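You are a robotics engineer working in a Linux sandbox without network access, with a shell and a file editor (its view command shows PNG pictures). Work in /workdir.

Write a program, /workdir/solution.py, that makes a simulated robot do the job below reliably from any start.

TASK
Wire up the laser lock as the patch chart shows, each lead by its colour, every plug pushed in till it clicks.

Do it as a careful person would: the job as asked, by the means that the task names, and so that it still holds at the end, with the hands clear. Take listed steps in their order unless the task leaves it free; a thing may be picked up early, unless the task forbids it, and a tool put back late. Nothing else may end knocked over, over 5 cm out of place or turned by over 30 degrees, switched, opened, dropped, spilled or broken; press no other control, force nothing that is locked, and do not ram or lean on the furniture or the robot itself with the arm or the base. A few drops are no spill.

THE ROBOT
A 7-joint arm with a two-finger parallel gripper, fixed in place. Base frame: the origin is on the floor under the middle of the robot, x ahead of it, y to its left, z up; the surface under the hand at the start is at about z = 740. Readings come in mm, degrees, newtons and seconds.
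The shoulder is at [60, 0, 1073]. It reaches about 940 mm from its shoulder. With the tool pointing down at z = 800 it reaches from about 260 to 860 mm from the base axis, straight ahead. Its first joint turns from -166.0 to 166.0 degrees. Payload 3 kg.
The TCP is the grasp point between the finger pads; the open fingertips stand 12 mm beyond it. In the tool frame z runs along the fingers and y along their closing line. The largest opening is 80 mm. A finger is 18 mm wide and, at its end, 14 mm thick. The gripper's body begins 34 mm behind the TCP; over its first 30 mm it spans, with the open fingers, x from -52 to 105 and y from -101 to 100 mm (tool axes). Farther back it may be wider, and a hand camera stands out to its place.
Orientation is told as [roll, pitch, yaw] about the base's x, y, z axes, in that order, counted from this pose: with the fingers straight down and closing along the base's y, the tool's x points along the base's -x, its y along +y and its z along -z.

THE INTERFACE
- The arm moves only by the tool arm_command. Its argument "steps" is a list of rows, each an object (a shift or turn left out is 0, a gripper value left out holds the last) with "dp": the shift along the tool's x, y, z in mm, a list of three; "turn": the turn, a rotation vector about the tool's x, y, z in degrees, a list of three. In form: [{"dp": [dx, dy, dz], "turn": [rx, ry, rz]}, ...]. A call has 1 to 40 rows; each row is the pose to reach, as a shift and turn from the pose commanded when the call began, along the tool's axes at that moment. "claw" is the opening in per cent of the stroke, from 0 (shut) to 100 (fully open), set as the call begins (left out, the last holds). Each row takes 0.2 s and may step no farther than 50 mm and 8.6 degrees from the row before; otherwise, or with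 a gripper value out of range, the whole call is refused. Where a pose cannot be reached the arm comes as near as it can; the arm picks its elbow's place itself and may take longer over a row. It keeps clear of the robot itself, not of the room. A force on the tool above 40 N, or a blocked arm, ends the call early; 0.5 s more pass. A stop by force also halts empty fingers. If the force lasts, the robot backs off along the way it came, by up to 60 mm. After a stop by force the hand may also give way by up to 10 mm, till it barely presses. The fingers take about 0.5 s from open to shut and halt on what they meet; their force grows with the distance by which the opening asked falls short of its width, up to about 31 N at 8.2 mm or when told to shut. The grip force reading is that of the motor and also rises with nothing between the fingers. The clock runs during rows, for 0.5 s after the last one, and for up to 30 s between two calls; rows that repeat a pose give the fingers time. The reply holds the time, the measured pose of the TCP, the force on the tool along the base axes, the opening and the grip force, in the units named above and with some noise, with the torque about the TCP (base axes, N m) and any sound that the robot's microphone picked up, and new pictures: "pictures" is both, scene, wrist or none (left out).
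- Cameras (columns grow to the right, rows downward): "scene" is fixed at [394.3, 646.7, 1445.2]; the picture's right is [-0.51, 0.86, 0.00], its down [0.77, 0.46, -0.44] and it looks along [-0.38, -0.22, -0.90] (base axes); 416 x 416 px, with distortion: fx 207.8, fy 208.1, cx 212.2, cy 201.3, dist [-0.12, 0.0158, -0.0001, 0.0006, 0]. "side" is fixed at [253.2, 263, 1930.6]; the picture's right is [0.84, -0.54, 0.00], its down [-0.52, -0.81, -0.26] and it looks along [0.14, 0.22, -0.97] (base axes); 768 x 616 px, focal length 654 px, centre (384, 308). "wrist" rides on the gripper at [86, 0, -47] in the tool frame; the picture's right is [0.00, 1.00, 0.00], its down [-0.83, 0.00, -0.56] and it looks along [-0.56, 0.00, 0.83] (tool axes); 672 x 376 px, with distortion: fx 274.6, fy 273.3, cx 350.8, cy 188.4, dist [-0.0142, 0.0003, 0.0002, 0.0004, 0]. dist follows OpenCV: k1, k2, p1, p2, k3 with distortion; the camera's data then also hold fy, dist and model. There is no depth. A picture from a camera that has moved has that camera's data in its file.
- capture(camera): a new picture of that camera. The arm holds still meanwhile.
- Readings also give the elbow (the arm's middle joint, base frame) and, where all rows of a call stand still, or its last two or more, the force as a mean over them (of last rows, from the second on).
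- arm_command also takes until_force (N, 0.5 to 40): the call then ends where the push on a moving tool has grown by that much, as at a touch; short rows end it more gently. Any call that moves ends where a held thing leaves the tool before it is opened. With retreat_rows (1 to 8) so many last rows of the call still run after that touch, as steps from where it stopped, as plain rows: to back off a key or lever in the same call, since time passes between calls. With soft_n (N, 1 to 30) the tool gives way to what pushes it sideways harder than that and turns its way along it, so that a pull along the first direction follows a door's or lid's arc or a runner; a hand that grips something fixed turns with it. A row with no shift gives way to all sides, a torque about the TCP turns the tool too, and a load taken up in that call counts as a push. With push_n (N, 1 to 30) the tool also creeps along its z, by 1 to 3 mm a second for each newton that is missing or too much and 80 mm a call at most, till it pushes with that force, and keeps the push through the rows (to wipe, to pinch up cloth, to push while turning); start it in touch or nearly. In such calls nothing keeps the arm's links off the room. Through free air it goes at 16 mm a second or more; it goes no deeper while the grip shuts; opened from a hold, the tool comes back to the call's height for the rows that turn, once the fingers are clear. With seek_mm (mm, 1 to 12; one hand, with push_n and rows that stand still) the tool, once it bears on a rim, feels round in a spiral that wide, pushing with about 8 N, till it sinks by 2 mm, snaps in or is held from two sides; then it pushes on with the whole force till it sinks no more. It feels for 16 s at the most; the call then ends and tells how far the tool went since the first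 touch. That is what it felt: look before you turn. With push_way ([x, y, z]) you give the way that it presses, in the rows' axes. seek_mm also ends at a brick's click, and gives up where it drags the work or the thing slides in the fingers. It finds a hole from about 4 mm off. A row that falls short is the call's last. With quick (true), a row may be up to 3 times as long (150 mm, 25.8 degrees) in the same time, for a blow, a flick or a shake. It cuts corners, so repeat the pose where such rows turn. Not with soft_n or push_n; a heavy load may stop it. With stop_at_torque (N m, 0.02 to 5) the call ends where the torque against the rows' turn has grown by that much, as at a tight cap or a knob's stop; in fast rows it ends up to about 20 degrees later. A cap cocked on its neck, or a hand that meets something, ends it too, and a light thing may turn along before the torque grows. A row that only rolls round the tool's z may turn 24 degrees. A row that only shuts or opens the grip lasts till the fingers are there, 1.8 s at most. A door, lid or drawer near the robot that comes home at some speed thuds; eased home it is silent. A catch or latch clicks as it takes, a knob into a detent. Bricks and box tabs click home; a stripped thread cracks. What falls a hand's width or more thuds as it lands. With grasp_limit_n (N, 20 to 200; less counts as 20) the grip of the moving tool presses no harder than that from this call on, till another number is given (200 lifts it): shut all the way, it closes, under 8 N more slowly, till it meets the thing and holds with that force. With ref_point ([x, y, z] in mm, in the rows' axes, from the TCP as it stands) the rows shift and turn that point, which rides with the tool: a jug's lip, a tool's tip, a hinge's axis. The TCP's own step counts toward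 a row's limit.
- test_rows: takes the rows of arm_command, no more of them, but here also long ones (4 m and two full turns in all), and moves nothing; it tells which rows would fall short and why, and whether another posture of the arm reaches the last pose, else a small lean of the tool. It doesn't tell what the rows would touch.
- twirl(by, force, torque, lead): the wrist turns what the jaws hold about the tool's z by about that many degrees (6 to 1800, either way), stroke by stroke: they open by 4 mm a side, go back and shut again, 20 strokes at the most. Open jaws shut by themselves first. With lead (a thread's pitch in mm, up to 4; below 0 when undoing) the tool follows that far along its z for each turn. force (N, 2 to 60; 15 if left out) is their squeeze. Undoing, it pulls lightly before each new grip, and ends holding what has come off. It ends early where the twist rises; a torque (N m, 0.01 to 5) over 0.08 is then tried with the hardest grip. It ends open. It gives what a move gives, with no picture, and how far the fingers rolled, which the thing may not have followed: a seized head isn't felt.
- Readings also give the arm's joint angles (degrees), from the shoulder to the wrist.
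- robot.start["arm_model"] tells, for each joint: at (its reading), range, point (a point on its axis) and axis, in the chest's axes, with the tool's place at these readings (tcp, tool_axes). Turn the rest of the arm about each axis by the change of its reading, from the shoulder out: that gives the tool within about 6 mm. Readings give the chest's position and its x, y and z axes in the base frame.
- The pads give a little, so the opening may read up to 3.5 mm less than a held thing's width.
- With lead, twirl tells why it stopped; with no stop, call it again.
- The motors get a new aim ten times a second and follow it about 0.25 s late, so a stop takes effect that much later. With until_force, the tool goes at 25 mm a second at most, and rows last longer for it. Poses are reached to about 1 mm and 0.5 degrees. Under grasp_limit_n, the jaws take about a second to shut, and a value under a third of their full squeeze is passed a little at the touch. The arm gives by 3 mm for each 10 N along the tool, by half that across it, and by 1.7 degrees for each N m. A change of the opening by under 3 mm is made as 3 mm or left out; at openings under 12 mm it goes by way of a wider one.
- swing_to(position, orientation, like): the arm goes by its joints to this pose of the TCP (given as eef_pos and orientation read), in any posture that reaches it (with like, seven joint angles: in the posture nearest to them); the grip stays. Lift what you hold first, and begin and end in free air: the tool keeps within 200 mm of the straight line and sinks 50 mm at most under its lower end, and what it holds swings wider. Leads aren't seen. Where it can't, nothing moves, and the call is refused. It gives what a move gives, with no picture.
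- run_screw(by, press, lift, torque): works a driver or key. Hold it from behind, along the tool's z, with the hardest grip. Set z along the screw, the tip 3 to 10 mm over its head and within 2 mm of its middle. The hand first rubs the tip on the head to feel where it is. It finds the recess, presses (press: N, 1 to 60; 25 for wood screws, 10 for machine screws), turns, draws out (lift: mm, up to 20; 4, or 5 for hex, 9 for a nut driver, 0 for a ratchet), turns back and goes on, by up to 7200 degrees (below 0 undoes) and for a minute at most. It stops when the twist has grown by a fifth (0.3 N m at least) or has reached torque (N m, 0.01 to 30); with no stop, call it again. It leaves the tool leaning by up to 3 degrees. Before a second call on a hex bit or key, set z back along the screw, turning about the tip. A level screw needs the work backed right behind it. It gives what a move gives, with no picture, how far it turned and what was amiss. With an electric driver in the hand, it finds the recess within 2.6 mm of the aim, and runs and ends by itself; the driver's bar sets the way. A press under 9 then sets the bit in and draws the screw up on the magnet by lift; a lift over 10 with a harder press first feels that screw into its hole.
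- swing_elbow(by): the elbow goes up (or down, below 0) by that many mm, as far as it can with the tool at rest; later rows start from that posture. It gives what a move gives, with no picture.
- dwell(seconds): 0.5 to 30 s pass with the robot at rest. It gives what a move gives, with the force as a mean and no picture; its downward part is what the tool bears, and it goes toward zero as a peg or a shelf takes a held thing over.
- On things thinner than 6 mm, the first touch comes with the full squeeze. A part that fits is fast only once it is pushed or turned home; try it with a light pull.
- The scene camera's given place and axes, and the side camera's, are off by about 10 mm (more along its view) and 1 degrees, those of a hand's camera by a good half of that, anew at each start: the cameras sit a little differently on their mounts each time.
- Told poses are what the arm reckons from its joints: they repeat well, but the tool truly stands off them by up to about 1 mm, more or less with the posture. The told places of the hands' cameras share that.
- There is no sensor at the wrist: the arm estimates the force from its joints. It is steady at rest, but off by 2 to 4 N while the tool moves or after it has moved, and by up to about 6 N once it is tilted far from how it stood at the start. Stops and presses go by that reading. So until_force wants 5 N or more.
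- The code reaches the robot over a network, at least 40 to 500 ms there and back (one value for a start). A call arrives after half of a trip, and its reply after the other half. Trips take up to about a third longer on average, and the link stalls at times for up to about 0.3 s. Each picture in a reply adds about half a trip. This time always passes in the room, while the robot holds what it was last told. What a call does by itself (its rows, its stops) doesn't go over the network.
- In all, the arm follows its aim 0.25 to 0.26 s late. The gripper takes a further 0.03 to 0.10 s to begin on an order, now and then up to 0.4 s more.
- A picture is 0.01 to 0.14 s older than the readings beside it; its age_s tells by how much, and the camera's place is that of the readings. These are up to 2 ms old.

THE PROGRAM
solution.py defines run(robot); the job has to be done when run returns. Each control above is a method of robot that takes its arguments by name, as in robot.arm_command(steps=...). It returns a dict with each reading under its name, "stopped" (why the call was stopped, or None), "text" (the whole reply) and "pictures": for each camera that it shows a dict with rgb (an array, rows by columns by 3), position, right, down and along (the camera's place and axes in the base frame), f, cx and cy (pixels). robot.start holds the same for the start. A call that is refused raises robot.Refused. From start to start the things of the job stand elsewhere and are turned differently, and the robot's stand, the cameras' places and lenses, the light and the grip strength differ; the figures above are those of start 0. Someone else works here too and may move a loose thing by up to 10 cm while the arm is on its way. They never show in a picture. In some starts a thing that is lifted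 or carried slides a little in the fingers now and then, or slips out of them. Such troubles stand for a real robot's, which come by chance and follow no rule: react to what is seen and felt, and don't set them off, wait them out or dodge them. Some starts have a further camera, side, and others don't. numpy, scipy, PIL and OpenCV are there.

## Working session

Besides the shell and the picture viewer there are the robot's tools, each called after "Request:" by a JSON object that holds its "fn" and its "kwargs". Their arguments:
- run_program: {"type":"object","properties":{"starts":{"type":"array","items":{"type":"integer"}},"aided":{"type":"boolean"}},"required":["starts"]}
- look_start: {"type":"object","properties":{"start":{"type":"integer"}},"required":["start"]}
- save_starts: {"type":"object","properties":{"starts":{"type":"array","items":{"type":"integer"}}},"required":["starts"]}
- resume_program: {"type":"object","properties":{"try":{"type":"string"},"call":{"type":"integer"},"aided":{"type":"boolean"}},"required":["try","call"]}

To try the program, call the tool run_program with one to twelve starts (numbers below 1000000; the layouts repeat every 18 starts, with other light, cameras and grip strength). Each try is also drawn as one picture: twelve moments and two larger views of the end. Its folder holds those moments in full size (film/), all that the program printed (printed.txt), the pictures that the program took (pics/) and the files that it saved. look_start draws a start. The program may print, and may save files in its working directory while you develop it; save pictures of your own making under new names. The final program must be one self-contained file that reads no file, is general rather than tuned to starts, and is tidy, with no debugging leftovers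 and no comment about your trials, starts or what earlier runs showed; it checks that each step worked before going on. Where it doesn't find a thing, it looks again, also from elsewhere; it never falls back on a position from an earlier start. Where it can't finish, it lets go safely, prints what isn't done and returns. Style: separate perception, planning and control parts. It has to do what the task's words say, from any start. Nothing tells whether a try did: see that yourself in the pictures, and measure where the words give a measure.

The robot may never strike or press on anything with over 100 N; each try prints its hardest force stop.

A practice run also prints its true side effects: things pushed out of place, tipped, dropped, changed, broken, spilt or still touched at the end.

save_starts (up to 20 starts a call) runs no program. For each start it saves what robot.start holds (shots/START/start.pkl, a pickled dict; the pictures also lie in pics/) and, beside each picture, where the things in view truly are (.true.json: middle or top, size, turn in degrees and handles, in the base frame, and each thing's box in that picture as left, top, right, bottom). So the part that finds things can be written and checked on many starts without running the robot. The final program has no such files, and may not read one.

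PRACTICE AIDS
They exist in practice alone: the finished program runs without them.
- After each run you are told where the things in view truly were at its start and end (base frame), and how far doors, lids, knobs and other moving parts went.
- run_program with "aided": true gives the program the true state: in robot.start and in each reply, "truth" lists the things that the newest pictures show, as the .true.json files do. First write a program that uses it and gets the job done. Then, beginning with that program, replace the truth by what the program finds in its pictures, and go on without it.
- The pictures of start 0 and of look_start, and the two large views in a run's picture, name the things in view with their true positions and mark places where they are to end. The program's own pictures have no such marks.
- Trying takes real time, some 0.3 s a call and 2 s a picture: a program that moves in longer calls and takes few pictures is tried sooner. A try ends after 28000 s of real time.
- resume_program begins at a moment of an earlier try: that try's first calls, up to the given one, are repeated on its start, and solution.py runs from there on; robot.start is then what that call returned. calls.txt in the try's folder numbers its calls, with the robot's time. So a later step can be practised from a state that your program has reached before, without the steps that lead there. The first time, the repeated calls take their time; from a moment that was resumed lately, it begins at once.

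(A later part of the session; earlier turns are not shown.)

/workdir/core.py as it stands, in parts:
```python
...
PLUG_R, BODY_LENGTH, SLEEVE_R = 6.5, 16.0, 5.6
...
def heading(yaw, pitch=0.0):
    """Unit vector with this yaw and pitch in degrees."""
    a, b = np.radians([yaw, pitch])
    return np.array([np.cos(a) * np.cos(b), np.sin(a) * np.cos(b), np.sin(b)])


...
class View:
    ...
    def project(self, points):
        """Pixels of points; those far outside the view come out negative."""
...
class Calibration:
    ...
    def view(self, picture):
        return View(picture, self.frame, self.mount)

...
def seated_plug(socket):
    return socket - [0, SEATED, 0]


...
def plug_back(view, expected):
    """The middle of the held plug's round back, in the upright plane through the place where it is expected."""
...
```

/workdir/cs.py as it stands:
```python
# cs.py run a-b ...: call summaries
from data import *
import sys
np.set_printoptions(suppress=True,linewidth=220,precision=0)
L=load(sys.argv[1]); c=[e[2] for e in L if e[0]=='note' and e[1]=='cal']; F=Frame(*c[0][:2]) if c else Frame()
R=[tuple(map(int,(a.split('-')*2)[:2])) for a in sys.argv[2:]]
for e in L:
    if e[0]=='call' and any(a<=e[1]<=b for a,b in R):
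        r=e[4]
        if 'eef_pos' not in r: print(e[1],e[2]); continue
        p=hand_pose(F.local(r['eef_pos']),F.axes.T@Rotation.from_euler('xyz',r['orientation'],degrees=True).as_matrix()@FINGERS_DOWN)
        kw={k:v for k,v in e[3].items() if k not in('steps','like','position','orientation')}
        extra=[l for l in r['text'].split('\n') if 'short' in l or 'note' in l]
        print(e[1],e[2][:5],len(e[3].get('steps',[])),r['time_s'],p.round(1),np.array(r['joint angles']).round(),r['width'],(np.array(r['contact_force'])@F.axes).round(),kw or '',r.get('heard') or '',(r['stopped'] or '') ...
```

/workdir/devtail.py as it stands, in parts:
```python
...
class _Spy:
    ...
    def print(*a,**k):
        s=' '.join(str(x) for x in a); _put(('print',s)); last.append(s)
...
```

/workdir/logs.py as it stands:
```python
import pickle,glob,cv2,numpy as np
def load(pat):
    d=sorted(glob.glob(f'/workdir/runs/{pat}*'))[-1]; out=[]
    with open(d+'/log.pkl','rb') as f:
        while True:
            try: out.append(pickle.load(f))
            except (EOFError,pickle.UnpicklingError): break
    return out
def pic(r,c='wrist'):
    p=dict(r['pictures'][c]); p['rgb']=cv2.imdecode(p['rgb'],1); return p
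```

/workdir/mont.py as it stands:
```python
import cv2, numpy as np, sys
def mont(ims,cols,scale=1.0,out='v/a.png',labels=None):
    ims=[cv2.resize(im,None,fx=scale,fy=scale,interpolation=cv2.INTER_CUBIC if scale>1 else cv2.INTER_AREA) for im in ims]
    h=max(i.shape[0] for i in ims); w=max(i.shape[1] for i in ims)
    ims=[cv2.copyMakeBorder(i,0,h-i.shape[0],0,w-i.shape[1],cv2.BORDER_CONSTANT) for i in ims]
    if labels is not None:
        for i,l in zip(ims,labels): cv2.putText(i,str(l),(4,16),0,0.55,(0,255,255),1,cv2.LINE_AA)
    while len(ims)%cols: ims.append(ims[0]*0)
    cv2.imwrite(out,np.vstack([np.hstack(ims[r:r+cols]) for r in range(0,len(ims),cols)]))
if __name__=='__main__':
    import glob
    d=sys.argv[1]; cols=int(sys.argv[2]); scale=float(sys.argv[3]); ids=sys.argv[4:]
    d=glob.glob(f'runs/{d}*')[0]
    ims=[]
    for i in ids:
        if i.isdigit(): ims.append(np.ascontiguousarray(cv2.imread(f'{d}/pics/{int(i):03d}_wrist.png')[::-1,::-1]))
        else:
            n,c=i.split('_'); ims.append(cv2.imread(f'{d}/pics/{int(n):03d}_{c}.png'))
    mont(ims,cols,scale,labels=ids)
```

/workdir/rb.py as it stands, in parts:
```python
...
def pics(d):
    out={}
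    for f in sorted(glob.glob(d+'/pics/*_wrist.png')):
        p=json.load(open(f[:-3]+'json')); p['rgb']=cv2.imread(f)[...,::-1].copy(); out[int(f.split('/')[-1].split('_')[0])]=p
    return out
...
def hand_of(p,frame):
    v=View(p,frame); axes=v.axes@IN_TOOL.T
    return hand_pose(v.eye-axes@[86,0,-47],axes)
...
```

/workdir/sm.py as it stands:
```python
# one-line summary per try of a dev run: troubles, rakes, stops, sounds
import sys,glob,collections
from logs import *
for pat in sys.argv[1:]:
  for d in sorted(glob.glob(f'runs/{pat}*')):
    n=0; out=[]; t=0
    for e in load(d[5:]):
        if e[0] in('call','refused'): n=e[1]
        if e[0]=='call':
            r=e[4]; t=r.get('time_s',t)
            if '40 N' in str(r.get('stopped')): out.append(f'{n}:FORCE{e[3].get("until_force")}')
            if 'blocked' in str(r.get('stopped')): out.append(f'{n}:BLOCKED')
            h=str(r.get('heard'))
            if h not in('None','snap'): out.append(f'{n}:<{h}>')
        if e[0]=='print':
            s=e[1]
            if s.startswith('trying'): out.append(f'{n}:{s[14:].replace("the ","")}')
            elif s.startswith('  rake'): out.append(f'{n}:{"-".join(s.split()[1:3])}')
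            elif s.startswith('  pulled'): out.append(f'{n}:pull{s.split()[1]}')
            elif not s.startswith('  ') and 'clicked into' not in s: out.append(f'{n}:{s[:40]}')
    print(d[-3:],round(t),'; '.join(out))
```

Request:
{"fn": "run_program", "kwargs": {"starts": [220,221,222,223,224,225,226,227,228,229,230,231]}}

```text
start 220: the program ran to its end; ended at 1109 s after 543 calls; force stops 0; side effects: none; picture: runs/030_start220/film.png
truly, at the start (base frame, mm): red coaxial lead middle [380.0, -492.0, 743.0]; red plug middle [363.0, -317.0, 746.0], turned -174.0 degrees; red plug middle [395.0, -668.0, 746.0], turned 4.0 degrees; yellow coaxial lead middle [545.0, -551.0, 743.0]; yellow plug middle [531.0, -383.0, 747.0], turned 28.0 degrees; yellow plug middle [533.0, -724.0, 746.0], turned -178.0 degrees; green coaxial lead middle [565.0, -16.0, 744.0]; green plug middle [605.0, 155.0, 746.0], turned -13.0 degrees; green plug middle [531.0, -189.0, 746.0], turned 168.0 degrees; white coaxial lead middle [529.0, -482.0, 744.0]; white plug middle [465.0, -320.0, 746.0], turned -162.0 degrees; white plug middle [574.0, -648.0, 746.0], turned 3.0 degrees; blue coaxial lead middle [377.0, 95.0, 743.0]; blue plug middle [379.0, 271.0, 746.0], turned 180.0 degrees; blue plug middle [372.0, -81.0, 746.0], turned -2.0 degrees; purple coaxial lead middle [543.0, -390.0, 744.0]
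truly, at the end (base frame, mm): red coaxial lead middle [510.0, 2.0, 759.0]; red plug middle [591.0, 98.0, 780.0], turned 90.0 degrees; red plug middle [591.0, -87.0, 780.0], turned 91.0 degrees; yellow coaxial lead middle [499.0, 26.0, 759.0]; yellow plug middle [591.0, 5.0, 780.0], turned -97.0 degrees; yellow plug middle [591.0, 58.0, 780.0], turned -91.0 degrees; green coaxial lead middle [502.0, -71.0, 758.0]; green plug middle [591.0, -128.0, 780.0], turned 43.0 degrees; green plug middle [591.0, -35.0, 780.0], turned 91.0 degrees; white coaxial lead middle [503.0, -220.0, 758.0]; white plug middle [591.0, -292.0, 780.0], turned -90.0 degrees; white plug middle [591.0, -167.0, 780.0], turned -94.0 degrees; blue coaxial lead middle [511.0, -302.0, 757.0]; blue plug middle [591.0, -208.0, 780.0], turned 79.0 degrees; blue plug middle [591.0, -384.0, 780.0], turned 90.0 degrees; purple coaxial lead middle [510.0, -428.0, 760.0]
all eight leads are in, and every plug has clicked
wall 1520 cpu 61

start 221: the program ran to its end; ended at 1044 s after 470 calls; force stops 0; side effects: none; picture: runs/030_start221/film.png
truly, at the start (base frame, mm): red coaxial lead middle [642.0, -168.0, 743.0]; red plug middle [519.0, -42.0, 746.0], turned -135.0 degrees; red plug middle [764.0, -295.0, 746.0], turned 43.0 degrees; yellow coaxial lead middle [692.0, -135.0, 743.0]; yellow plug middle [548.0, -35.0, 746.0], turned 61.0 degrees; yellow plug middle [824.0, -252.0, 746.0], turned -132.0 degrees; green coaxial lead middle [377.0, 359.0, 743.0]; green plug middle [270.0, 499.0, 746.0], turned 42.0 degrees; green plug middle [481.0, 216.0, 746.0], turned -140.0 degrees; white coaxial lead middle [643.0, -61.0, 743.0]; white plug middle [521.0, 66.0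, 746.0], turned 43.0 degrees; white plug middle [766.0, -187.0, 746.0], turned -133.0 degrees; blue coaxial lead middle [264.0, 192.0, 743.0]; blue plug middle [141.0, 318.0, 746.0], turned -135.0 degrees; blue plug middle [386.0, 65.0, 746.0], turned 43.0 degrees; purple coaxial lead middle [741.0, -16.0, 743.0]
truly, at the end (base frame, mm): red coaxial lead middle [359.0, 292.0, 763.0]; red plug middle [480.0, 286.0, 780.0], turned 131.0 degrees; red plug middle [348.0, 417.0, 780.0], turned 135.0 degrees; yellow coaxial lead middle [334.0, 302.0, 759.0]; yellow plug middle [414.0, 351.0, 780.0], turned -43.0 degrees; yellow plug middle [377.0, 389.0, 780.0], turned -45.0 degrees; green coaxial lead middle [410.0, 227.0, 759.0]; green plug middle [508.0, 257.0, 780.0], turned 131.0 degrees; green plug middle [442.0, 323.0, 780.0], turned -55.0 degrees; white coaxial lead middle [522.0, 118.0, 760.0]; white plug middle [624.0, 141.0, 780.0], turned 135.0 degrees; white plug middle [536.0, 229.0, 780.0], turned 134.0 degrees; blue coaxial lead middle [573.0, 78.0, 757.0]; blue plug middle [565.0, 201.0, 780.0], turned 134.0 degrees; blue plug middle [690.0, 75.0, 780.0], turned 136.0 degrees; purple coaxial lead middle [664.0, -12.0, 759.0]
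all eight leads are in, and every plug has clicked
wall 1428 cpu 50

start 222: the program ran to its end; ended at 1165 s after 547 calls; force stops 0; side effects: none; picture: runs/030_start222/film.png
truly, at the start (base frame, mm): red coaxial lead middle [466.0, 364.0, 743.0]; red plug middle [290.0, 366.0, 746.0], turned -90.0 degrees; red plug middle [642.0, 360.0, 746.0], turned 88.0 degrees; yellow coaxial lead middle [494.0, 480.0, 743.0]; yellow plug middle [327.0, 522.0, 746.0], turned -119.0 degrees; yellow plug middle [667.0, 494.0, 746.0], turned 99.0 degrees; green coaxial lead middle [-129.0, 582.0, 743.0]; green plug middle [-304.0, 602.0, 746.0], turned -97.0 degrees; green plug middle [46.0, 560.0, 746.0], turned 82.0 degrees; white coaxial lead middle [353.0, 543.0, 743.0]; white plug middle [177.0, 524.0, 746.0], turned -84.0 degrees; white plug middle [528.0, 560.0, 746.0], turned 95.0 degrees; blue coaxial lead middle [-91.0, 397.0, 743.0]; blue plug middle [-267.0, 389.0, 746.0], turned -87.0 degrees; blue plug middle [85.0, 403.0, 746.0], turned 91.0 degrees; purple coaxial lead middle [334.0, 439.0, 744.0]
truly, at the end (base frame, mm): red coaxial lead middle [-58.0, 514.0, 759.0]; red plug middle [-148.0, 591.0, 780.0], turned 3.0 degrees; red plug middle [37.0, 591.0, 780.0], turned 179.0 degrees; yellow coaxial lead middle [-114.0, 513.0, 760.0]; yellow plug middle [-56.0, 591.0, 780.0], turned -179.0 degrees; yellow plug middle [-109.0, 591.0, 781.0], turned -179.0 degrees; green coaxial lead middle [29.0, 501.0, 759.0]; green plug middle [78.0, 591.0, 780.0], turned 176.0 degrees; green plug middle [-16.0, 591.0, 780.0], turned -24.0 degrees; white coaxial lead middle [170.0, 504.0, 758.0]; white plug middle [241.0, 591.0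, 780.0], turned 0.0 degrees; white plug middle [117.0, 591.0, 780.0], turned -150.0 degrees; blue coaxial lead middle [253.0, 511.0, 757.0]; blue plug middle [158.0, 591.0, 780.0], turned 179.0 degrees; blue plug middle [335.0, 591.0, 780.0], turned -177.0 degrees; purple coaxial lead middle [381.0, 511.0, 759.0]
all eight leads are in, and every plug has clicked
wall 1562 cpu 67

start 223: the program ran to its end; ended at 1000 s after 482 calls; force stops 0; side effects: none; picture: runs/030_start223/film.png
truly, at the start (base frame, mm): red coaxial lead middle [455.0, 361.0, 743.0]; red plug middle [279.0, 354.0, 746.0], turned -87.0 degrees; red plug middle [631.0, 367.0, 746.0], turned 91.0 degrees; yellow coaxial lead middle [397.0, 416.0, 743.0]; yellow plug middle [221.0, 405.0, 746.0], turned 94.0 degrees; yellow plug middle [572.0, 429.0, 746.0], turned -85.0 degrees; green coaxial lead middle [44.0, 569.0, 743.0]; green plug middle [-130.0, 543.0, 746.0], turned -82.0 degrees; green plug middle [218.0, 594.0, 746.0], turned 97.0 degrees; white coaxial lead middle [311.0, 549.0, 743.0]; white plug middle [135.0, 537.0, 746.0], turned -86.0 degrees; white plug middle [487.0, 559.0, 746.0], turned 93.0 degrees; blue coaxial lead middle [-154.0, 429.0, 743.0]; blue plug middle [-326.0, 468.0, 746.0], turned -102.0 degrees; blue plug middle [18.0, 389.0, 746.0], turned 76.0 degrees; purple coaxial lead middle [481.0, 585.0, 743.0]
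truly, at the end (base frame, mm): red coaxial lead middle [-57.0, 514.0, 757.0]; red plug middle [-148.0, 591.0, 780.0], turned 0.0 degrees; red plug middle [38.0, 591.0, 780.0], turned 179.0 degrees; yellow coaxial lead middle [-110.0, 510.0, 758.0]; yellow plug middle [-108.0, 591.0, 781.0], turned 2.0 degrees; yellow plug middle [-55.0, 591.0, 780.0], turned 1.0 degrees; green coaxial lead middle [24.0, 501.0, 759.0]; green plug middle [-15.0, 591.0, 780.0], turned 1.0 degrees; green plug middle [78.0, 591.0, 780.0], turned -180.0 degrees; white coaxial lead middle [183.0, 503.0, 759.0]; white plug middle [242.0, 591.0, 780.0], turned -178.0 degrees; white plug middle [118.0, 591.0, 780.0], turned -2.0 degrees; blue coaxial lead middle [251.0, 510.0, 757.0]; blue plug middle [158.0, 591.0, 780.0], turned 180.0 degrees; blue plug middle [335.0, 591.0, 780.0], turned -171.0 degrees; purple coaxial lead middle [378.0, 510.0, 760.0]
all eight leads are in, and every plug has clicked
wall 1512 cpu 53

start 224: the program ran to its end; ended at 919 s after 445 calls; force stops 0; side effects: none; picture: runs/030_start224/film.png
truly, at the start (base frame, mm): red coaxial lead middle [451.0, 134.0, 743.0]; red plug middle [326.0, 258.0, 746.0], turned -134.0 degrees; red plug middle [576.0, 10.0, 746.0], turned 44.0 degrees; yellow coaxial lead middle [629.0, 207.0, 743.0]; yellow plug middle [475.0, 292.0, 746.0], turned 62.0 degrees; yellow plug middle [784.0, 123.0, 746.0], turned -118.0 degrees; green coaxial lead middle [327.0, 523.0, 743.0]; green plug middle [180.0, 621.0, 746.0], turned -124.0 degrees; green plug middle [473.0, 425.0, 746.0], turned 56.0 degrees; white coaxial lead middle [452.0, 335.0, 743.0]; white plug middle [320.0, 449.0, 746.0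], turned 60.0 degrees; white plug middle [555.0, 193.0, 746.0], turned -149.0 degrees; blue coaxial lead middle [126.0, 544.0, 743.0]; blue plug middle [12.0, 674.0, 746.0], turned -131.0 degrees; blue plug middle [239.0, 413.0, 746.0], turned 49.0 degrees; purple coaxial lead middle [407.0, 208.0, 743.0]
truly, at the end (base frame, mm): red coaxial lead middle [217.0, 579.0, 758.0]; red plug middle [207.0, 700.0, 780.0], turned -44.0 degrees; red plug middle [339.0, 568.0, 780.0], turned 133.0 degrees; yellow coaxial lead middle [195.0, 582.0, 759.0]; yellow plug middle [273.0, 634.0, 780.0], turned 123.0 degrees; yellow plug middle [235.0, 671.0, 780.0], turned -45.0 degrees; green coaxial lead middle [276.0, 504.0, 760.0]; green plug middle [367.0, 540.0, 780.0], turned 135.0 degrees; green plug middle [301.0, 606.0, 780.0], turned 135.0 degrees; white coaxial lead middle [374.0, 407.0, 758.0]; white plug middle [483.0, 424.0, 780.0], turned -42.0 degrees; white plug middle [395.0, 512.0, 780.0], turned -47.0 degrees; blue coaxial lead middle [431.0, 361.0, 757.0]; blue plug middle [423.0, 484.0, 780.0], turned -40.0 degrees; blue plug middle [548.0, 358.0, 780.0], turned 139.0 degrees; purple coaxial lead middle [521.0, 272.0, 757.0]
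all eight leads are in, and every plug has clicked
wall 1427 cpu 42

start 225: the program ran to its end; ended at 1209 s after 556 calls; force stops 0; side effects: none; picture: runs/030_start225/film.png
truly, at the start (base frame, mm): red coaxial lead middle [500.0, 413.0, 743.0]; red plug middle [324.0, 404.0, 746.0], turned -87.0 degrees; red plug middle [676.0, 420.0, 746.0], turned 92.0 degrees; yellow coaxial lead middle [465.0, 479.0, 743.0]; yellow plug middle [288.0, 488.0, 746.0], turned 87.0 degrees; yellow plug middle [641.0, 472.0, 746.0], turned -92.0 degrees; green coaxial lead middle [-45.0, 601.0, 743.0]; green plug middle [-220.0, 613.0, 746.0], turned -94.0 degrees; green plug middle [128.0, 573.0, 746.0], turned 77.0 degrees; white coaxial lead middle [516.0, 527.0, 743.0]; white plug middle [340.0, 525.0, 746.0], turned -89.0 degrees; white plug middle [692.0, 529.0, 746.0], turned 90.0 degrees; blue coaxial lead middle [-29.0, 430.0, 743.0]; blue plug middle [-205.0, 437.0, 746.0], turned -92.0 degrees; blue plug middle [147.0, 421.0, 746.0], turned 87.0 degrees; purple coaxial lead middle [460.0, 593.0, 743.0]
truly, at the end (base frame, mm): red coaxial lead middle [2.0, 561.0, 761.0]; red plug middle [-98.0, 641.0, 780.0], turned 179.0 degrees; red plug middle [88.0, 641.0, 780.0], turned -180.0 degrees; yellow coaxial lead middle [-34.0, 549.0, 758.0]; yellow plug middle [-5.0, 641.0, 780.0], turned 0.0 degrees; yellow plug middle [-58.0, 641.0, 780.0], turned -4.0 degrees; green coaxial lead middle [79.0, 551.0, 758.0]; green plug middle [128.0, 641.0, 780.0], turned 173.0 degrees; green plug middle [35.0, 641.0, 780.0], turned -4.0 degrees; white coaxial lead middle [226.0, 553.0, 758.0]; white plug middle [168.0, 641.0, 780.0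], turned 176.0 degrees; white plug middle [292.0, 641.0, 780.0], turned -4.0 degrees; blue coaxial lead middle [306.0, 561.0, 757.0]; blue plug middle [385.0, 641.0, 780.0], turned 175.0 degrees; blue plug middle [208.0, 641.0, 780.0], turned -2.0 degrees; purple coaxial lead middle [428.0, 560.0, 760.0]
all eight leads are in, and every plug has clicked
wall 1843 cpu 53

start 226: the program ran to its end; ended at 944 s after 436 calls; force stops 0; side effects: none; picture: runs/030_start226/film.png
truly, at the start (base frame, mm): red coaxial lead middle [515.0, 336.0, 743.0]; red plug middle [340.0, 348.0, 746.0], turned -93.0 degrees; red plug middle [691.0, 321.0, 746.0], turned 85.0 degrees; yellow coaxial lead middle [591.0, 419.0, 743.0]; yellow plug middle [416.0, 392.0, 746.0], turned 98.0 degrees; yellow plug middle [765.0, 448.0, 746.0], turned -81.0 degrees; green coaxial lead middle [182.0, 499.0, 743.0]; green plug middle [9.0, 464.0, 746.0], turned -77.0 degrees; green plug middle [355.0, 537.0, 746.0], turned 103.0 degrees; white coaxial lead middle [434.0, 466.0, 745.0]; white plug middle [272.0, 534.0, 747.0], turned 73.0 degrees; white plug middle [595.0, 395.0, 746.0], turned -119.0 degrees; blue coaxial lead middle [95.0, 335.0, 743.0]; blue plug middle [-81.0, 343.0, 746.0], turned -92.0 degrees; blue plug middle [271.0, 326.0, 746.0], turned 86.0 degrees; purple coaxial lead middle [473.0, 503.0, 743.0]
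truly, at the end (base frame, mm): red coaxial lead middle [50.0, 461.0, 757.0]; red plug middle [-48.0, 541.0, 780.0], turned 180.0 degrees; red plug middle [138.0, 541.0, 780.0], turned 175.0 degrees; yellow coaxial lead middle [27.0, 450.0, 759.0]; yellow plug middle [-8.0, 541.0, 780.0], turned 180.0 degrees; yellow plug middle [45.0, 541.0, 780.0], turned -180.0 degrees; green coaxial lead middle [129.0, 451.0, 758.0]; green plug middle [178.0, 541.0, 780.0], turned 104.0 degrees; green plug middle [85.0, 541.0, 780.0], turned -1.0 degrees; white coaxial lead middle [269.0, 453.0, 758.0]; white plug middle [342.0, 541.0, 780.0], turned 1.0 degrees; white plug middle [218.0, 541.0, 780.0], turned -176.0 degrees; blue coaxial lead middle [351.0, 460.0, 757.0]; blue plug middle [258.0, 541.0, 780.0], turned -171.0 degrees; blue plug middle [435.0, 541.0, 780.0], turned -177.0 degrees; purple coaxial lead middle [484.0, 460.0, 763.0]
all eight leads are in, and every plug has clicked
wall 1460 cpu 53

start 227: the program ran to its end; ended at 1012 s after 449 calls; force stops 0; side effects: none; picture: runs/030_start227/film.png
truly, at the start (base frame, mm): red coaxial lead middle [371.0, -533.0, 743.0]; red plug middle [356.0, -357.0, 746.0], turned -174.0 degrees; red plug middle [385.0, -709.0, 746.0], turned 4.0 degrees; yellow coaxial lead middle [479.0, -588.0, 743.0]; yellow plug middle [490.0, -412.0, 746.0], turned -3.0 degrees; yellow plug middle [469.0, -764.0, 746.0], turned 178.0 degrees; green coaxial lead middle [536.0, -148.0, 743.0]; green plug middle [560.0, 27.0, 746.0], turned 178.0 degrees; green plug middle [497.0, -320.0, 746.0], turned -15.0 degrees; white coaxial lead middle [568.0, -451.0, 743.0]; white plug middle [572.0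, -275.0, 746.0], turned 179.0 degrees; white plug middle [563.0, -627.0, 746.0], turned -2.0 degrees; blue coaxial lead middle [368.0, 35.0, 743.0]; blue plug middle [361.0, 211.0, 746.0], turned -179.0 degrees; blue plug middle [373.0, -141.0, 746.0], turned 1.0 degrees; purple coaxial lead middle [521.0, -493.0, 743.0]
truly, at the end (base frame, mm): red coaxial lead middle [515.0, -47.0, 757.0]; red plug middle [591.0, 49.0, 780.0], turned -90.0 degrees; red plug middle [591.0, -137.0, 780.0], turned 89.0 degrees; yellow coaxial lead middle [499.0, -23.0, 758.0]; yellow plug middle [591.0, -44.0, 780.0], turned -86.0 degrees; yellow plug middle [591.0, 9.0, 780.0], turned 138.0 degrees; green coaxial lead middle [503.0, -117.0, 759.0]; green plug middle [591.0, -84.0, 780.0], turned -57.0 degrees; green plug middle [591.0, -177.0, 780.0], turned 92.0 degrees; white coaxial lead middle [503.0, -270.0, 758.0]; white plug middle [591.0, -341.0, 780.0], turned -88.0 degrees; white plug middle [591.0, -217.0, 780.0], turned -80.0 degrees; blue coaxial lead middle [510.0, -349.0, 757.0]; blue plug middle [591.0, -257.0, 780.0], turned 90.0 degrees; blue plug middle [591.0, -434.0, 780.0], turned 90.0 degrees; purple coaxial lead middle [510.0, -471.0, 760.0]
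all eight leads are in, and every plug has clicked
wall 1455 cpu 48

start 228: the program ran to its end; ended at 1277 s after 570 calls; force stops 0; side effects: none; picture: runs/030_start228/film.png
truly, at the start (base frame, mm): red coaxial lead middle [552.0, 482.0, 743.0]; red plug middle [377.0, 497.0, 746.0], turned -94.0 degrees; red plug middle [728.0, 466.0, 746.0], turned 84.0 degrees; yellow coaxial lead middle [473.0, 426.0, 743.0]; yellow plug middle [297.0, 419.0, 746.0], turned 92.0 degrees; yellow plug middle [649.0, 434.0, 746.0], turned -87.0 degrees; green coaxial lead middle [-68.0, 592.0, 743.0]; green plug middle [-243.0, 612.0, 746.0], turned -97.0 degrees; green plug middle [107.0, 570.0, 746.0], turned 85.0 degrees; white coaxial lead middle [542.0, 559.0, 743.0]; white plug middle [367.0, 545.0, 746.0], turned -91.0 degrees; white plug middle [717.0, 574.0, 746.0], turned 94.0 degrees; blue coaxial lead middle [-37.0, 388.0, 743.0]; blue plug middle [-213.0, 397.0, 746.0], turned -92.0 degrees; blue plug middle [139.0, 377.0, 746.0], turned 86.0 degrees; purple coaxial lead middle [478.0, 552.0, 744.0]
truly, at the end (base frame, mm): red coaxial lead middle [2.0, 511.0, 760.0]; red plug middle [-99.0, 591.0, 780.0], turned 179.0 degrees; red plug middle [88.0, 591.0, 780.0], turned -3.0 degrees; yellow coaxial lead middle [-49.0, 506.0, 757.0]; yellow plug middle [-58.0, 591.0, 780.0], turned 0.0 degrees; yellow plug middle [-6.0, 591.0, 780.0], turned -100.0 degrees; green coaxial lead middle [72.0, 501.0, 759.0]; green plug middle [34.0, 591.0, 780.0], turned 176.0 degrees; green plug middle [127.0, 591.0, 780.0], turned -180.0 degrees; white coaxial lead middle [219.0, 504.0, 759.0]; white plug middle [292.0, 591.0, 780.0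], turned 2.0 degrees; white plug middle [168.0, 591.0, 780.0], turned -173.0 degrees; blue coaxial lead middle [299.0, 510.0, 757.0]; blue plug middle [208.0, 591.0, 780.0], turned -180.0 degrees; blue plug middle [385.0, 591.0, 780.0], turned -179.0 degrees; purple coaxial lead middle [432.0, 510.0, 761.0]
all eight leads are in, and every plug has clicked
wall 1617 cpu 58

start 229: the program ran to its end; ended at 1015 s after 495 calls; force stops 0; side effects: none; picture: runs/030_start229/film.png
truly, at the start (base frame, mm): red coaxial lead middle [520.0, -38.0, 743.0]; red plug middle [402.0, 92.0, 746.0], turned -137.0 degrees; red plug middle [638.0, -170.0, 746.0], turned 41.0 degrees; yellow coaxial lead middle [583.0, 138.0, 743.0]; yellow plug middle [466.0, 270.0, 746.0], turned 42.0 degrees; yellow plug middle [702.0, 8.0, 746.0], turned -137.0 degrees; green coaxial lead middle [270.0, 455.0, 743.0]; green plug middle [133.0, 566.0, 746.0], turned 58.0 degrees; green plug middle [389.0, 326.0, 746.0], turned -138.0 degrees; white coaxial lead middle [603.0, 0.0, 743.0]; white plug middle [482.0, 128.0, 746.0], turned -137.0 degrees; white plug middle [723.0, -129.0, 746.0], turned 42.0 degrees; blue coaxial lead middle [145.0, 305.0, 743.0]; blue plug middle [14.0, 423.0, 746.0], turned -131.0 degrees; blue plug middle [275.0, 186.0, 746.0], turned 47.0 degrees; purple coaxial lead middle [695.0, 52.0, 743.0]
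truly, at the end (base frame, mm): red coaxial lead middle [291.0, 360.0, 759.0]; red plug middle [278.0, 488.0, 780.0], turned 134.0 degrees; red plug middle [409.0, 356.0, 780.0], turned 137.0 degrees; yellow coaxial lead middle [270.0, 368.0, 759.0]; yellow plug middle [306.0, 459.0, 780.0], turned 130.0 degrees; yellow plug middle [343.0, 422.0, 780.0], turned -48.0 degrees; green coaxial lead middle [339.0, 298.0, 758.0]; green plug middle [437.0, 328.0, 780.0], turned 97.0 degrees; green plug middle [372.0, 394.0, 780.0], turned -47.0 degrees; white coaxial lead middle [444.0, 196.0, 758.0]; white plug middle [466.0, 300.0, 780.0], turned 133.0 degrees; white plug middle [553.0, 212.0, 780.0], turned -46.0 degrees; blue coaxial lead middle [506.0, 146.0, 757.0]; blue plug middle [619.0, 146.0, 780.0], turned 134.0 degrees; blue plug middle [494.0, 271.0, 780.0], turned -45.0 degrees; purple coaxial lead middle [588.0, 63.0, 761.0]
all eight leads are in, and every plug has clicked
wall 1418 cpu 45

start 230: the program ran to its end; ended at 1046 s after 480 calls; force stops 0; side effects: none; picture: runs/030_start230/film.png
truly, at the start (base frame, mm): red coaxial lead middle [467.0, 132.0, 743.0]; red plug middle [339.0, 253.0, 746.0], turned -133.0 degrees; red plug middle [594.0, 10.0, 746.0], turned 45.0 degrees; yellow coaxial lead middle [662.0, 218.0, 743.0]; yellow plug middle [550.0, 353.0, 746.0], turned 46.0 degrees; yellow plug middle [772.0, 81.0, 746.0], turned -139.0 degrees; green coaxial lead middle [255.0, 662.0, 743.0]; green plug middle [148.0, 802.0, 746.0], turned -143.0 degrees; green plug middle [362.0, 522.0, 746.0], turned 36.0 degrees; white coaxial lead middle [607.0, 289.0, 744.0]; white plug middle [471.0, 399.0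, 746.0], turned -135.0 degrees; white plug middle [737.0, 174.0, 746.0], turned 41.0 degrees; blue coaxial lead middle [204.0, 421.0, 743.0]; blue plug middle [62.0, 525.0, 746.0], turned -126.0 degrees; blue plug middle [345.0, 315.0, 746.0], turned 53.0 degrees; purple coaxial lead middle [528.0, 334.0, 744.0]
truly, at the end (base frame, mm): red coaxial lead middle [220.0, 580.0, 759.0]; red plug middle [338.0, 568.0, 780.0], turned 131.0 degrees; red plug middle [207.0, 700.0, 780.0], turned 137.0 degrees; yellow coaxial lead middle [188.0, 588.0, 760.0]; yellow plug middle [235.0, 672.0, 780.0], turned 134.0 degrees; yellow plug middle [273.0, 634.0, 780.0], turned 141.0 degrees; green coaxial lead middle [276.0, 505.0, 760.0]; green plug middle [367.0, 540.0, 780.0], turned 136.0 degrees; green plug middle [301.0, 606.0, 780.0], turned 135.0 degrees; white coaxial lead middle [380.0, 402.0, 760.0]; white plug middle [483.0, 424.0, 780.0], turned 135.0 degrees; white plug middle [395.0, 512.0, 780.0], turned 135.0 degrees; blue coaxial lead middle [434.0, 358.0, 757.0]; blue plug middle [549.0, 358.0, 780.0], turned 128.0 degrees; blue plug middle [423.0, 483.0, 780.0], turned -44.0 degrees; purple coaxial lead middle [515.0, 278.0, 761.0]
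all eight leads are in, and every plug has clicked
wall 1506 cpu 49

start 231: the program ran to its end; ended at 1036 s after 476 calls; force stops 0; side effects: none; picture: runs/030_start231/film.png
truly, at the start (base frame, mm): red coaxial lead middle [449.0, 390.0, 743.0]; red plug middle [273.0, 383.0, 746.0], turned -87.0 degrees; red plug middle [625.0, 396.0, 746.0], turned 91.0 degrees; yellow coaxial lead middle [511.0, 417.0, 743.0]; yellow plug middle [335.0, 423.0, 746.0], turned 88.0 degrees; yellow plug middle [687.0, 412.0, 746.0], turned -91.0 degrees; green coaxial lead middle [-9.0, 583.0, 743.0]; green plug middle [-185.0, 591.0, 746.0], turned -91.0 degrees; green plug middle [167.0, 573.0, 746.0], turned 86.0 degrees; white coaxial lead middle [504.0, 514.0, 743.0]; white plug middle [336.0, 461.0, 746.0], turned -73.0 degrees; white plug middle [672.0, 566.0, 746.0], turned 106.0 degrees; blue coaxial lead middle [-62.0, 404.0, 743.0]; blue plug middle [-232.0, 447.0, 746.0], turned -102.0 degrees; blue plug middle [110.0, 367.0, 746.0], turned 83.0 degrees; purple coaxial lead middle [511.0, 566.0, 743.0]
truly, at the end (base frame, mm): red coaxial lead middle [-1.0, 511.0, 757.0]; red plug middle [-99.0, 591.0, 780.0], turned -180.0 degrees; red plug middle [87.0, 591.0, 780.0], turned 180.0 degrees; yellow coaxial lead middle [-45.0, 503.0, 759.0]; yellow plug middle [-58.0, 591.0, 780.0], turned 1.0 degrees; yellow plug middle [-6.0, 591.0, 780.0], turned -180.0 degrees; green coaxial lead middle [71.0, 502.0, 759.0]; green plug middle [34.0, 591.0, 781.0], turned 16.0 degrees; green plug middle [128.0, 591.0, 780.0], turned -179.0 degrees; white coaxial lead middle [226.0, 503.0, 758.0]; white plug middle [168.0, 591.0,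 780.0], turned 180.0 degrees; white plug middle [292.0, 591.0, 780.0], turned -175.0 degrees; blue coaxial lead middle [300.0, 510.0, 757.0]; blue plug middle [208.0, 591.0, 780.0], turned 175.0 degrees; blue plug middle [384.0, 591.0, 781.0], turned -176.0 degrees; purple coaxial lead middle [428.0, 510.0, 761.0]
all eight leads are in, and every plug has clicked
wall 1406 cpu 52
```

```bash
cd /workdir && python3 sm.py 030; cat > t74.py <<'E'
# 025_start220: the hand's pose at every picture, with the picture number
from rb import *
c=pickle.load(open('v/cal220.pkl','rb')); P=pics('runs/025_start220')
print(' '.join(f"{i}:{','.join(str(int(x)) for x in hand_of(p,c.frame)[:4].round())}" for i,p in P.items() if i>50 and hand_of(p,c.frame)[4]>0))
T=[l.split() for l in open('runs/025_start220/calls.txt')]
print(len(T))
E
python3 t74.py
```

```text
220 1109 101:green-boot; 385:white-cord; 408:white-boot; 486:orange-boot; 543:all eight leads are in, and every plug h
221 1044 96:orange-boot; 156:purple-boot; 414:green-boot; 470:all eight leads are in, and every plug h
222 1164 211:white-boot; 348:orange-boot; 457:arm did not get through with plug; 547:all eight leads are in, and every plug h
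223 1000 85:green-boot; 175:arm did not get through with plug; 263:white-boot; 423:purple-boot; 482:all eight leads are in, and every plug h
224 919 183:green-boot; 243:white-boot; 445:all eight leads are in, and every plug h
225 1209 159:<pop>; 159:pull14; 192:pin did not find its hole; 264:<pop>; 264:pull11; 354:purple-boot; 556:all eight leads are in, and every plug h
226 944 40:green-boot; 145:purple-boot; 436:all eight leads are in, and every plug h
227 1012 85:green-boot; 200:white-boot; 449:all eight leads are in, and every plug h
228 1277 138:no room for a finger at orange plug; 152:no room for a finger at orange plug; 176:no room for a finger at orange plug; 194:black-boot; 209:purple-boot; 321:orange-cord; 336:orange-cord; 445:green-boot; 511:white-boot; 570:all eight leads are in, and every plug h
229 1015 54:purple-boot; 193:black-boot; 253:yellow-boot; 495:all eight leads are in, and every plug h
230 1046 179:purple-boot; 196:white-boot; 357:yellow-boot; 421:green-boot; 480:all eight leads are in, and every plug h
231 1036 180:orange-boot; 246:purple-boot; 310:white-boot; 417:green-boot; 476:all eight leads are in, and every plug h
56:738,-211,140,5 59:759,-210,58,5 74:186,-40,50,90 86:-42,-167,140,169 90:-61,-163,58,170 96:0,-41,51,90 122:257,-78,140,78 148:-145,-226,140,178 152:-164,-225,58,178 164:306,-41,50,90 175:543,-177,140,-10 178:563,-179,59,-11 184:483,-41,51,90 208:623,-122,141,-18 211:643,-128,58,-19 224:430,-41,51,90 234:676,-166,140,-6 238:696,-169,58,-6 243:616,-42,51,90 267:40,-195,140,179 270:21,-196,58,181 281:697,-41,50,90 286:695,-41,50,90 305:696,-41,51,90 328:451,-177,140,196 331:432,-182,58,196 337:563,-40,51,90 342:563,-41,51,90 380:539,-155,139,218 383:524,-167,58,218 394:94,-41,51,90 405:-139,-185,140,195 408:-158,-191,58,195 413:39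,-41,50,89 436:285,-149,140,-19 439:304,-155,58,-18 451:134,-41,51,90 461:366,-192,141,-15 465:386,-197,59,-17 470:226,-40,51,91 486:-92,-37,140,86 502:-96,-190,141,202 505:-114,-197,58,201 517:656,-41,50,90 527:422,-183,140,186 530:403,-185,58,187 536:523,-40,51,90 596:703,-163,140,142 611:706,-232,140,14 614:725,-227,59,14 625:266,-41,50,90 635:492,-178,141,-7 638:512,-181,58,-8 643:391,-42,50,90 651:620,-110,170,90 654:440,-109,170,90 656:239,-109,170,90 658:60,-110,170,90
599
```

```bash
cd /workdir; python3 cs.py 030_start222 449-468 | cut -c1-330; python3 cs.py 030_start223 163-180 | cut -c1-330; cat > t75.py <<'E'
from rb import *
from mont import mont
c=pickle.load(open('v/cal220.pkl','rb')); P=pics('runs/025_start220'); ims=[]
for i,s in ((281,15),(286,15),(305,15),(337,12),(342,12),(243,13)):
    v=c.view(P[i]); exp=seated_plug(c.sockets[s])-[0,18+BODY_LENGTH,0]; b=plug_back(v,exp); print(i,(b-exp).round(1))
    im=cv2.resize((255*(v.rgb[...,::-1]/255.)**0.6).astype(np.uint8),None,fx=4,fy=4,interpolation=cv2.INTER_CUBIC)
    for q in v.project(b+PLUG_R*heading(np.zeros(16),np.arange(16)*22.5).T): cv2.circle(im,tuple(((q+.5)*4).astype(int)),1,(0,255,0),-1)
    x,y=(v.project(exp)*4).astype(int); ims.append(im[y-120:y+220,x-170:x+170][::-1,::-1].copy())
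mont(ims,6,1.0,labels=[281,286,305,337,342,243])
E
python3 t75.py
```

```text
449 arm_c 1 964.8 [ 354. -167.  130.   -0.   21.   -0.] [ 83.   7.  -9. 145. -42.  29. 112.] 20.9 [-0. -1.  0.] {'claw': 26.25}   
450 arm_c 3 966.2 [ 353. -166.   58.   -1.   21.    0.] [ 98.  21. -24. 143. -44.  17. 118.] 20.9 [ 1. -1.  0.] {'pictures': 'wrist'}   
451 arm_c 2 967.9 [ 355. -167.   33.   -1.   21.    0.] [100.  26. -26. 142. -44.  14. 120.] 20.9 [ 2. -0. -0.]    
452 arm_c 6 969.8 [ 355. -166.   17.   -1.   21.    0.] [108.  31. -33. 142. -31.   9. 112.] 20.9 [ 1.  1. -0.] {'until_force': 10}   
453 arm_c 3 971.3 [ 355. -166.   17.   -2.   21.    0.] [108.  31. -33. 142. -31.   9. 112.] 11.5 [ 1.  1. -0.] {'claw': 0.0}   
454 arm_c 29 977.5 [ 40. -67.  88.  90.  20.  -0.] [123.  25. -16. 136.  -8.   2.  28.] 11.5 [-0.  0.  0.]    ["out of reach, approached as far as the arm can: row 27 (row 27: the arm would meet the robot's body; short by 11.0 mm and 1.0 degrees)"]
455 arm_c 7 979.6 [  40. -117.  158.   90.   20.    0.] [136.   9. -28. 146. -16.   8.  35.] 11.5 [ 2. -0. -2.]    
456 arm_c 27 985.8 [ 355. -168.   42.   -3.   21.    0.] [116.  28. -39. 145. -20.  11. 103.] 11.5 [-0. -1.  1.]    
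457 arm_c 6 987.7 [ 354. -167.   19.   -3.   21.    0.] [116.  33. -37. 144. -14.   8. 100.] 11.5 [ 0. -1.  0.] {'until_force': 8}   
458 arm_c 3 989.2 [ 354. -168.   19.   -3.   21.    0.] [116.  33. -37. 144. -14.   8. 100.] 22.7 [ 0. -1.  1.] {'claw': 28.75}   
459 arm_c 4 990.8 [ 354. -168.  150.   -2.   21.    0.] [134.   7. -59. 146. -31.  29. 105.] 22.7 [ 1.  0. -1.]    
460 arm_c 1 992.1 [ 354. -168.  150.   -3.   21.    0.] [134.   7. -59. 146. -30.  29. 105.] 79.9 [ 1.  0. -0.] {'claw': 100.0}   
461 swing 0 995.8 [ 366. -123.  207.   90.  -29.    0.] [ 73.  18.   1. 111.  -8.  79. -12.] 79.9 [-0. -1. -1.]    
462 arm_c 1 996.7 [ 366. -123.  207.   90.  -29.   -0.] [ 74.  18.   1. 111.  -8.  79. -12.] 79.9 [-0. -1. -1.] {'pictures': 'wrist'}   
463 swing 0 1000.7 [ 332. -172.  140.    4.   21.   -0.] [135.   7. -58. 149. -34.  26. 104.] 79.9 [ 2. -1. -1.]    
464 arm_c 1 1001.7 [ 332. -172.  140.    4.   21.   -0.] [135.   7. -58. 149. -34.  26. 104.] 79.9 [ 2. -0. -1.] {'pictures': 'wrist'}   
465 test_rows
466 arm_c 1 1003.6 [ 352. -171.  130.    5.   21.    0.] [131.  11. -56. 149. -31.  21. 100.] 20.5 [ 1.  0. -1.] {'claw': 26.25}   
467 arm_c 3 1005.0 [ 352. -170.   58.    5.   21.   -0.] [120.  26. -43. 147. -21.   9.  96.] 20.5 [ 1.  0. -0.] {'pictures': 'wrist'}   
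468 arm_c 2 1006.6 [ 353. -170.   33.    4.   21.   -0.] [117.  30. -40. 146. -19.   6.  97.] 20.5 [ 1. -1. -1.]    
163 swing 0 346.0 [ 367. -124.  207.   90.  -29.    0.] [ 74.  18.   1. 112.  -8.  79. -12.] 79.8 [-1.  3.  0.]    
164 arm_c 1 346.8 [ 366. -123.  207.   90.  -29.    0.] [ 74.  18.   1. 112.  -8.  79. -12.] 79.8 [-1.  3.  0.] {'pictures': 'wrist'}   
165 swing 0 351.0 [ 334. -168.  140.   -3.   21.    0.] [ 80.   5.  -3. 146. -41.  32. 116.] 79.8 [0. 1. 0.]    
166 arm_c 1 351.8 [ 334. -168.  140.   -3.   21.    0.] [ 80.   5.  -3. 146. -41.  32. 115.] 79.8 [-0.  1.  0.] {'pictures': 'wrist'}   
167 test_rows
168 arm_c 1 353.4 [ 354. -169.  129.   -4.   21.   -0.] [ 79.   7.  -5. 145. -42.  30. 116.] 21.1 [-1.  2.  1.] {'claw': 26.25}   
169 arm_c 3 354.6 [ 354. -168.   59.   -4.   21.    0.] [100.  21. -26. 144. -42.  18. 119.] 21.1 [1. 2. 0.] {'pictures': 'wrist'}   
170 arm_c 2 356.0 [ 353. -169.   33.   -3.   21.   -0.] [103.  26. -28. 142. -40.  14. 119.] 21.1 [-1.  1. -1.]    
171 arm_c 6 357.9 [ 354. -169.   17.   -4.   20.    0.] [108.  30. -33. 143. -28.  10. 111.] 21.1 [-0.  0.  1.] {'until_force': 10}   
172 arm_c 3 359.3 [ 354. -169.   17.   -4.   20.    0.] [108.  30. -33. 143. -28.  10. 111.] 11.6 [-0.  0.  1.] {'claw': 0.0}   
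173 arm_c 29 365.3 [ 40. -78.  95.  90.  19.  -0.] [128.  23. -18. 138.  -0.   3.  22.] 11.6 [-0.  1. -3.]    ["out of reach, approached as far as the arm can: row 27 (row 27: the arm would meet the robot's body; short by 25.0 mm and 2.0 degrees)"]
174 arm_c 28 371.9 [ 354. -168.   43.   -3.   21.    0.] [114.  27. -37. 144. -26.  12. 108.] 11.6 [ 1.  1. -0.]    
175 arm_c 6 373.7 [ 354. -168.   20.   -3.   21.    0.] [117.  33. -38. 144. -12.   8.  99.] 11.6 [ 1.  1. -0.] {'until_force': 8}   
176 arm_c 3 375.3 [ 354. -168.   20.   -3.   21.    0.] [117.  33. -38. 144. -12.   8.  99.] 22.6 [ 1.  1. -0.] {'claw': 28.75}   
177 arm_c 4 376.7 [ 353. -168.  150.   -3.   21.    0.] [139.   8. -63. 147. -30.  28. 105.] 22.6 [ 1.  0. -0.]    
178 arm_c 1 377.9 [ 354. -168.  150.   -3.   21.    0.] [138.   8. -63. 147. -30.  28. 105.] 80.0 [ 0.  0. -0.] {'claw': 100.0}   
179 swing 0 381.4 [ 366. -123.  207.   90.  -29.   -0.] [ 74.  18.   1. 111.  -8.  79. -12.] 80.0 [ 0.  1. -3.]    
180 arm_c 1 382.2 [ 366. -123.  207.   90.  -29.   -0.] [ 74.  18.   1. 111.  -8.  79. -12.] 80.0 [ 0.  1. -3.] {'pictures': 'wrist'}   
281 [0.8 0.  3. ]
286 [-0.2  0.   3. ]
305 [-0.5  0.  -2. ]
337 [0.2 0.  4.4]
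342 [-0.5  0.   4.6]
243 [-0.2  0.   0.4]
```

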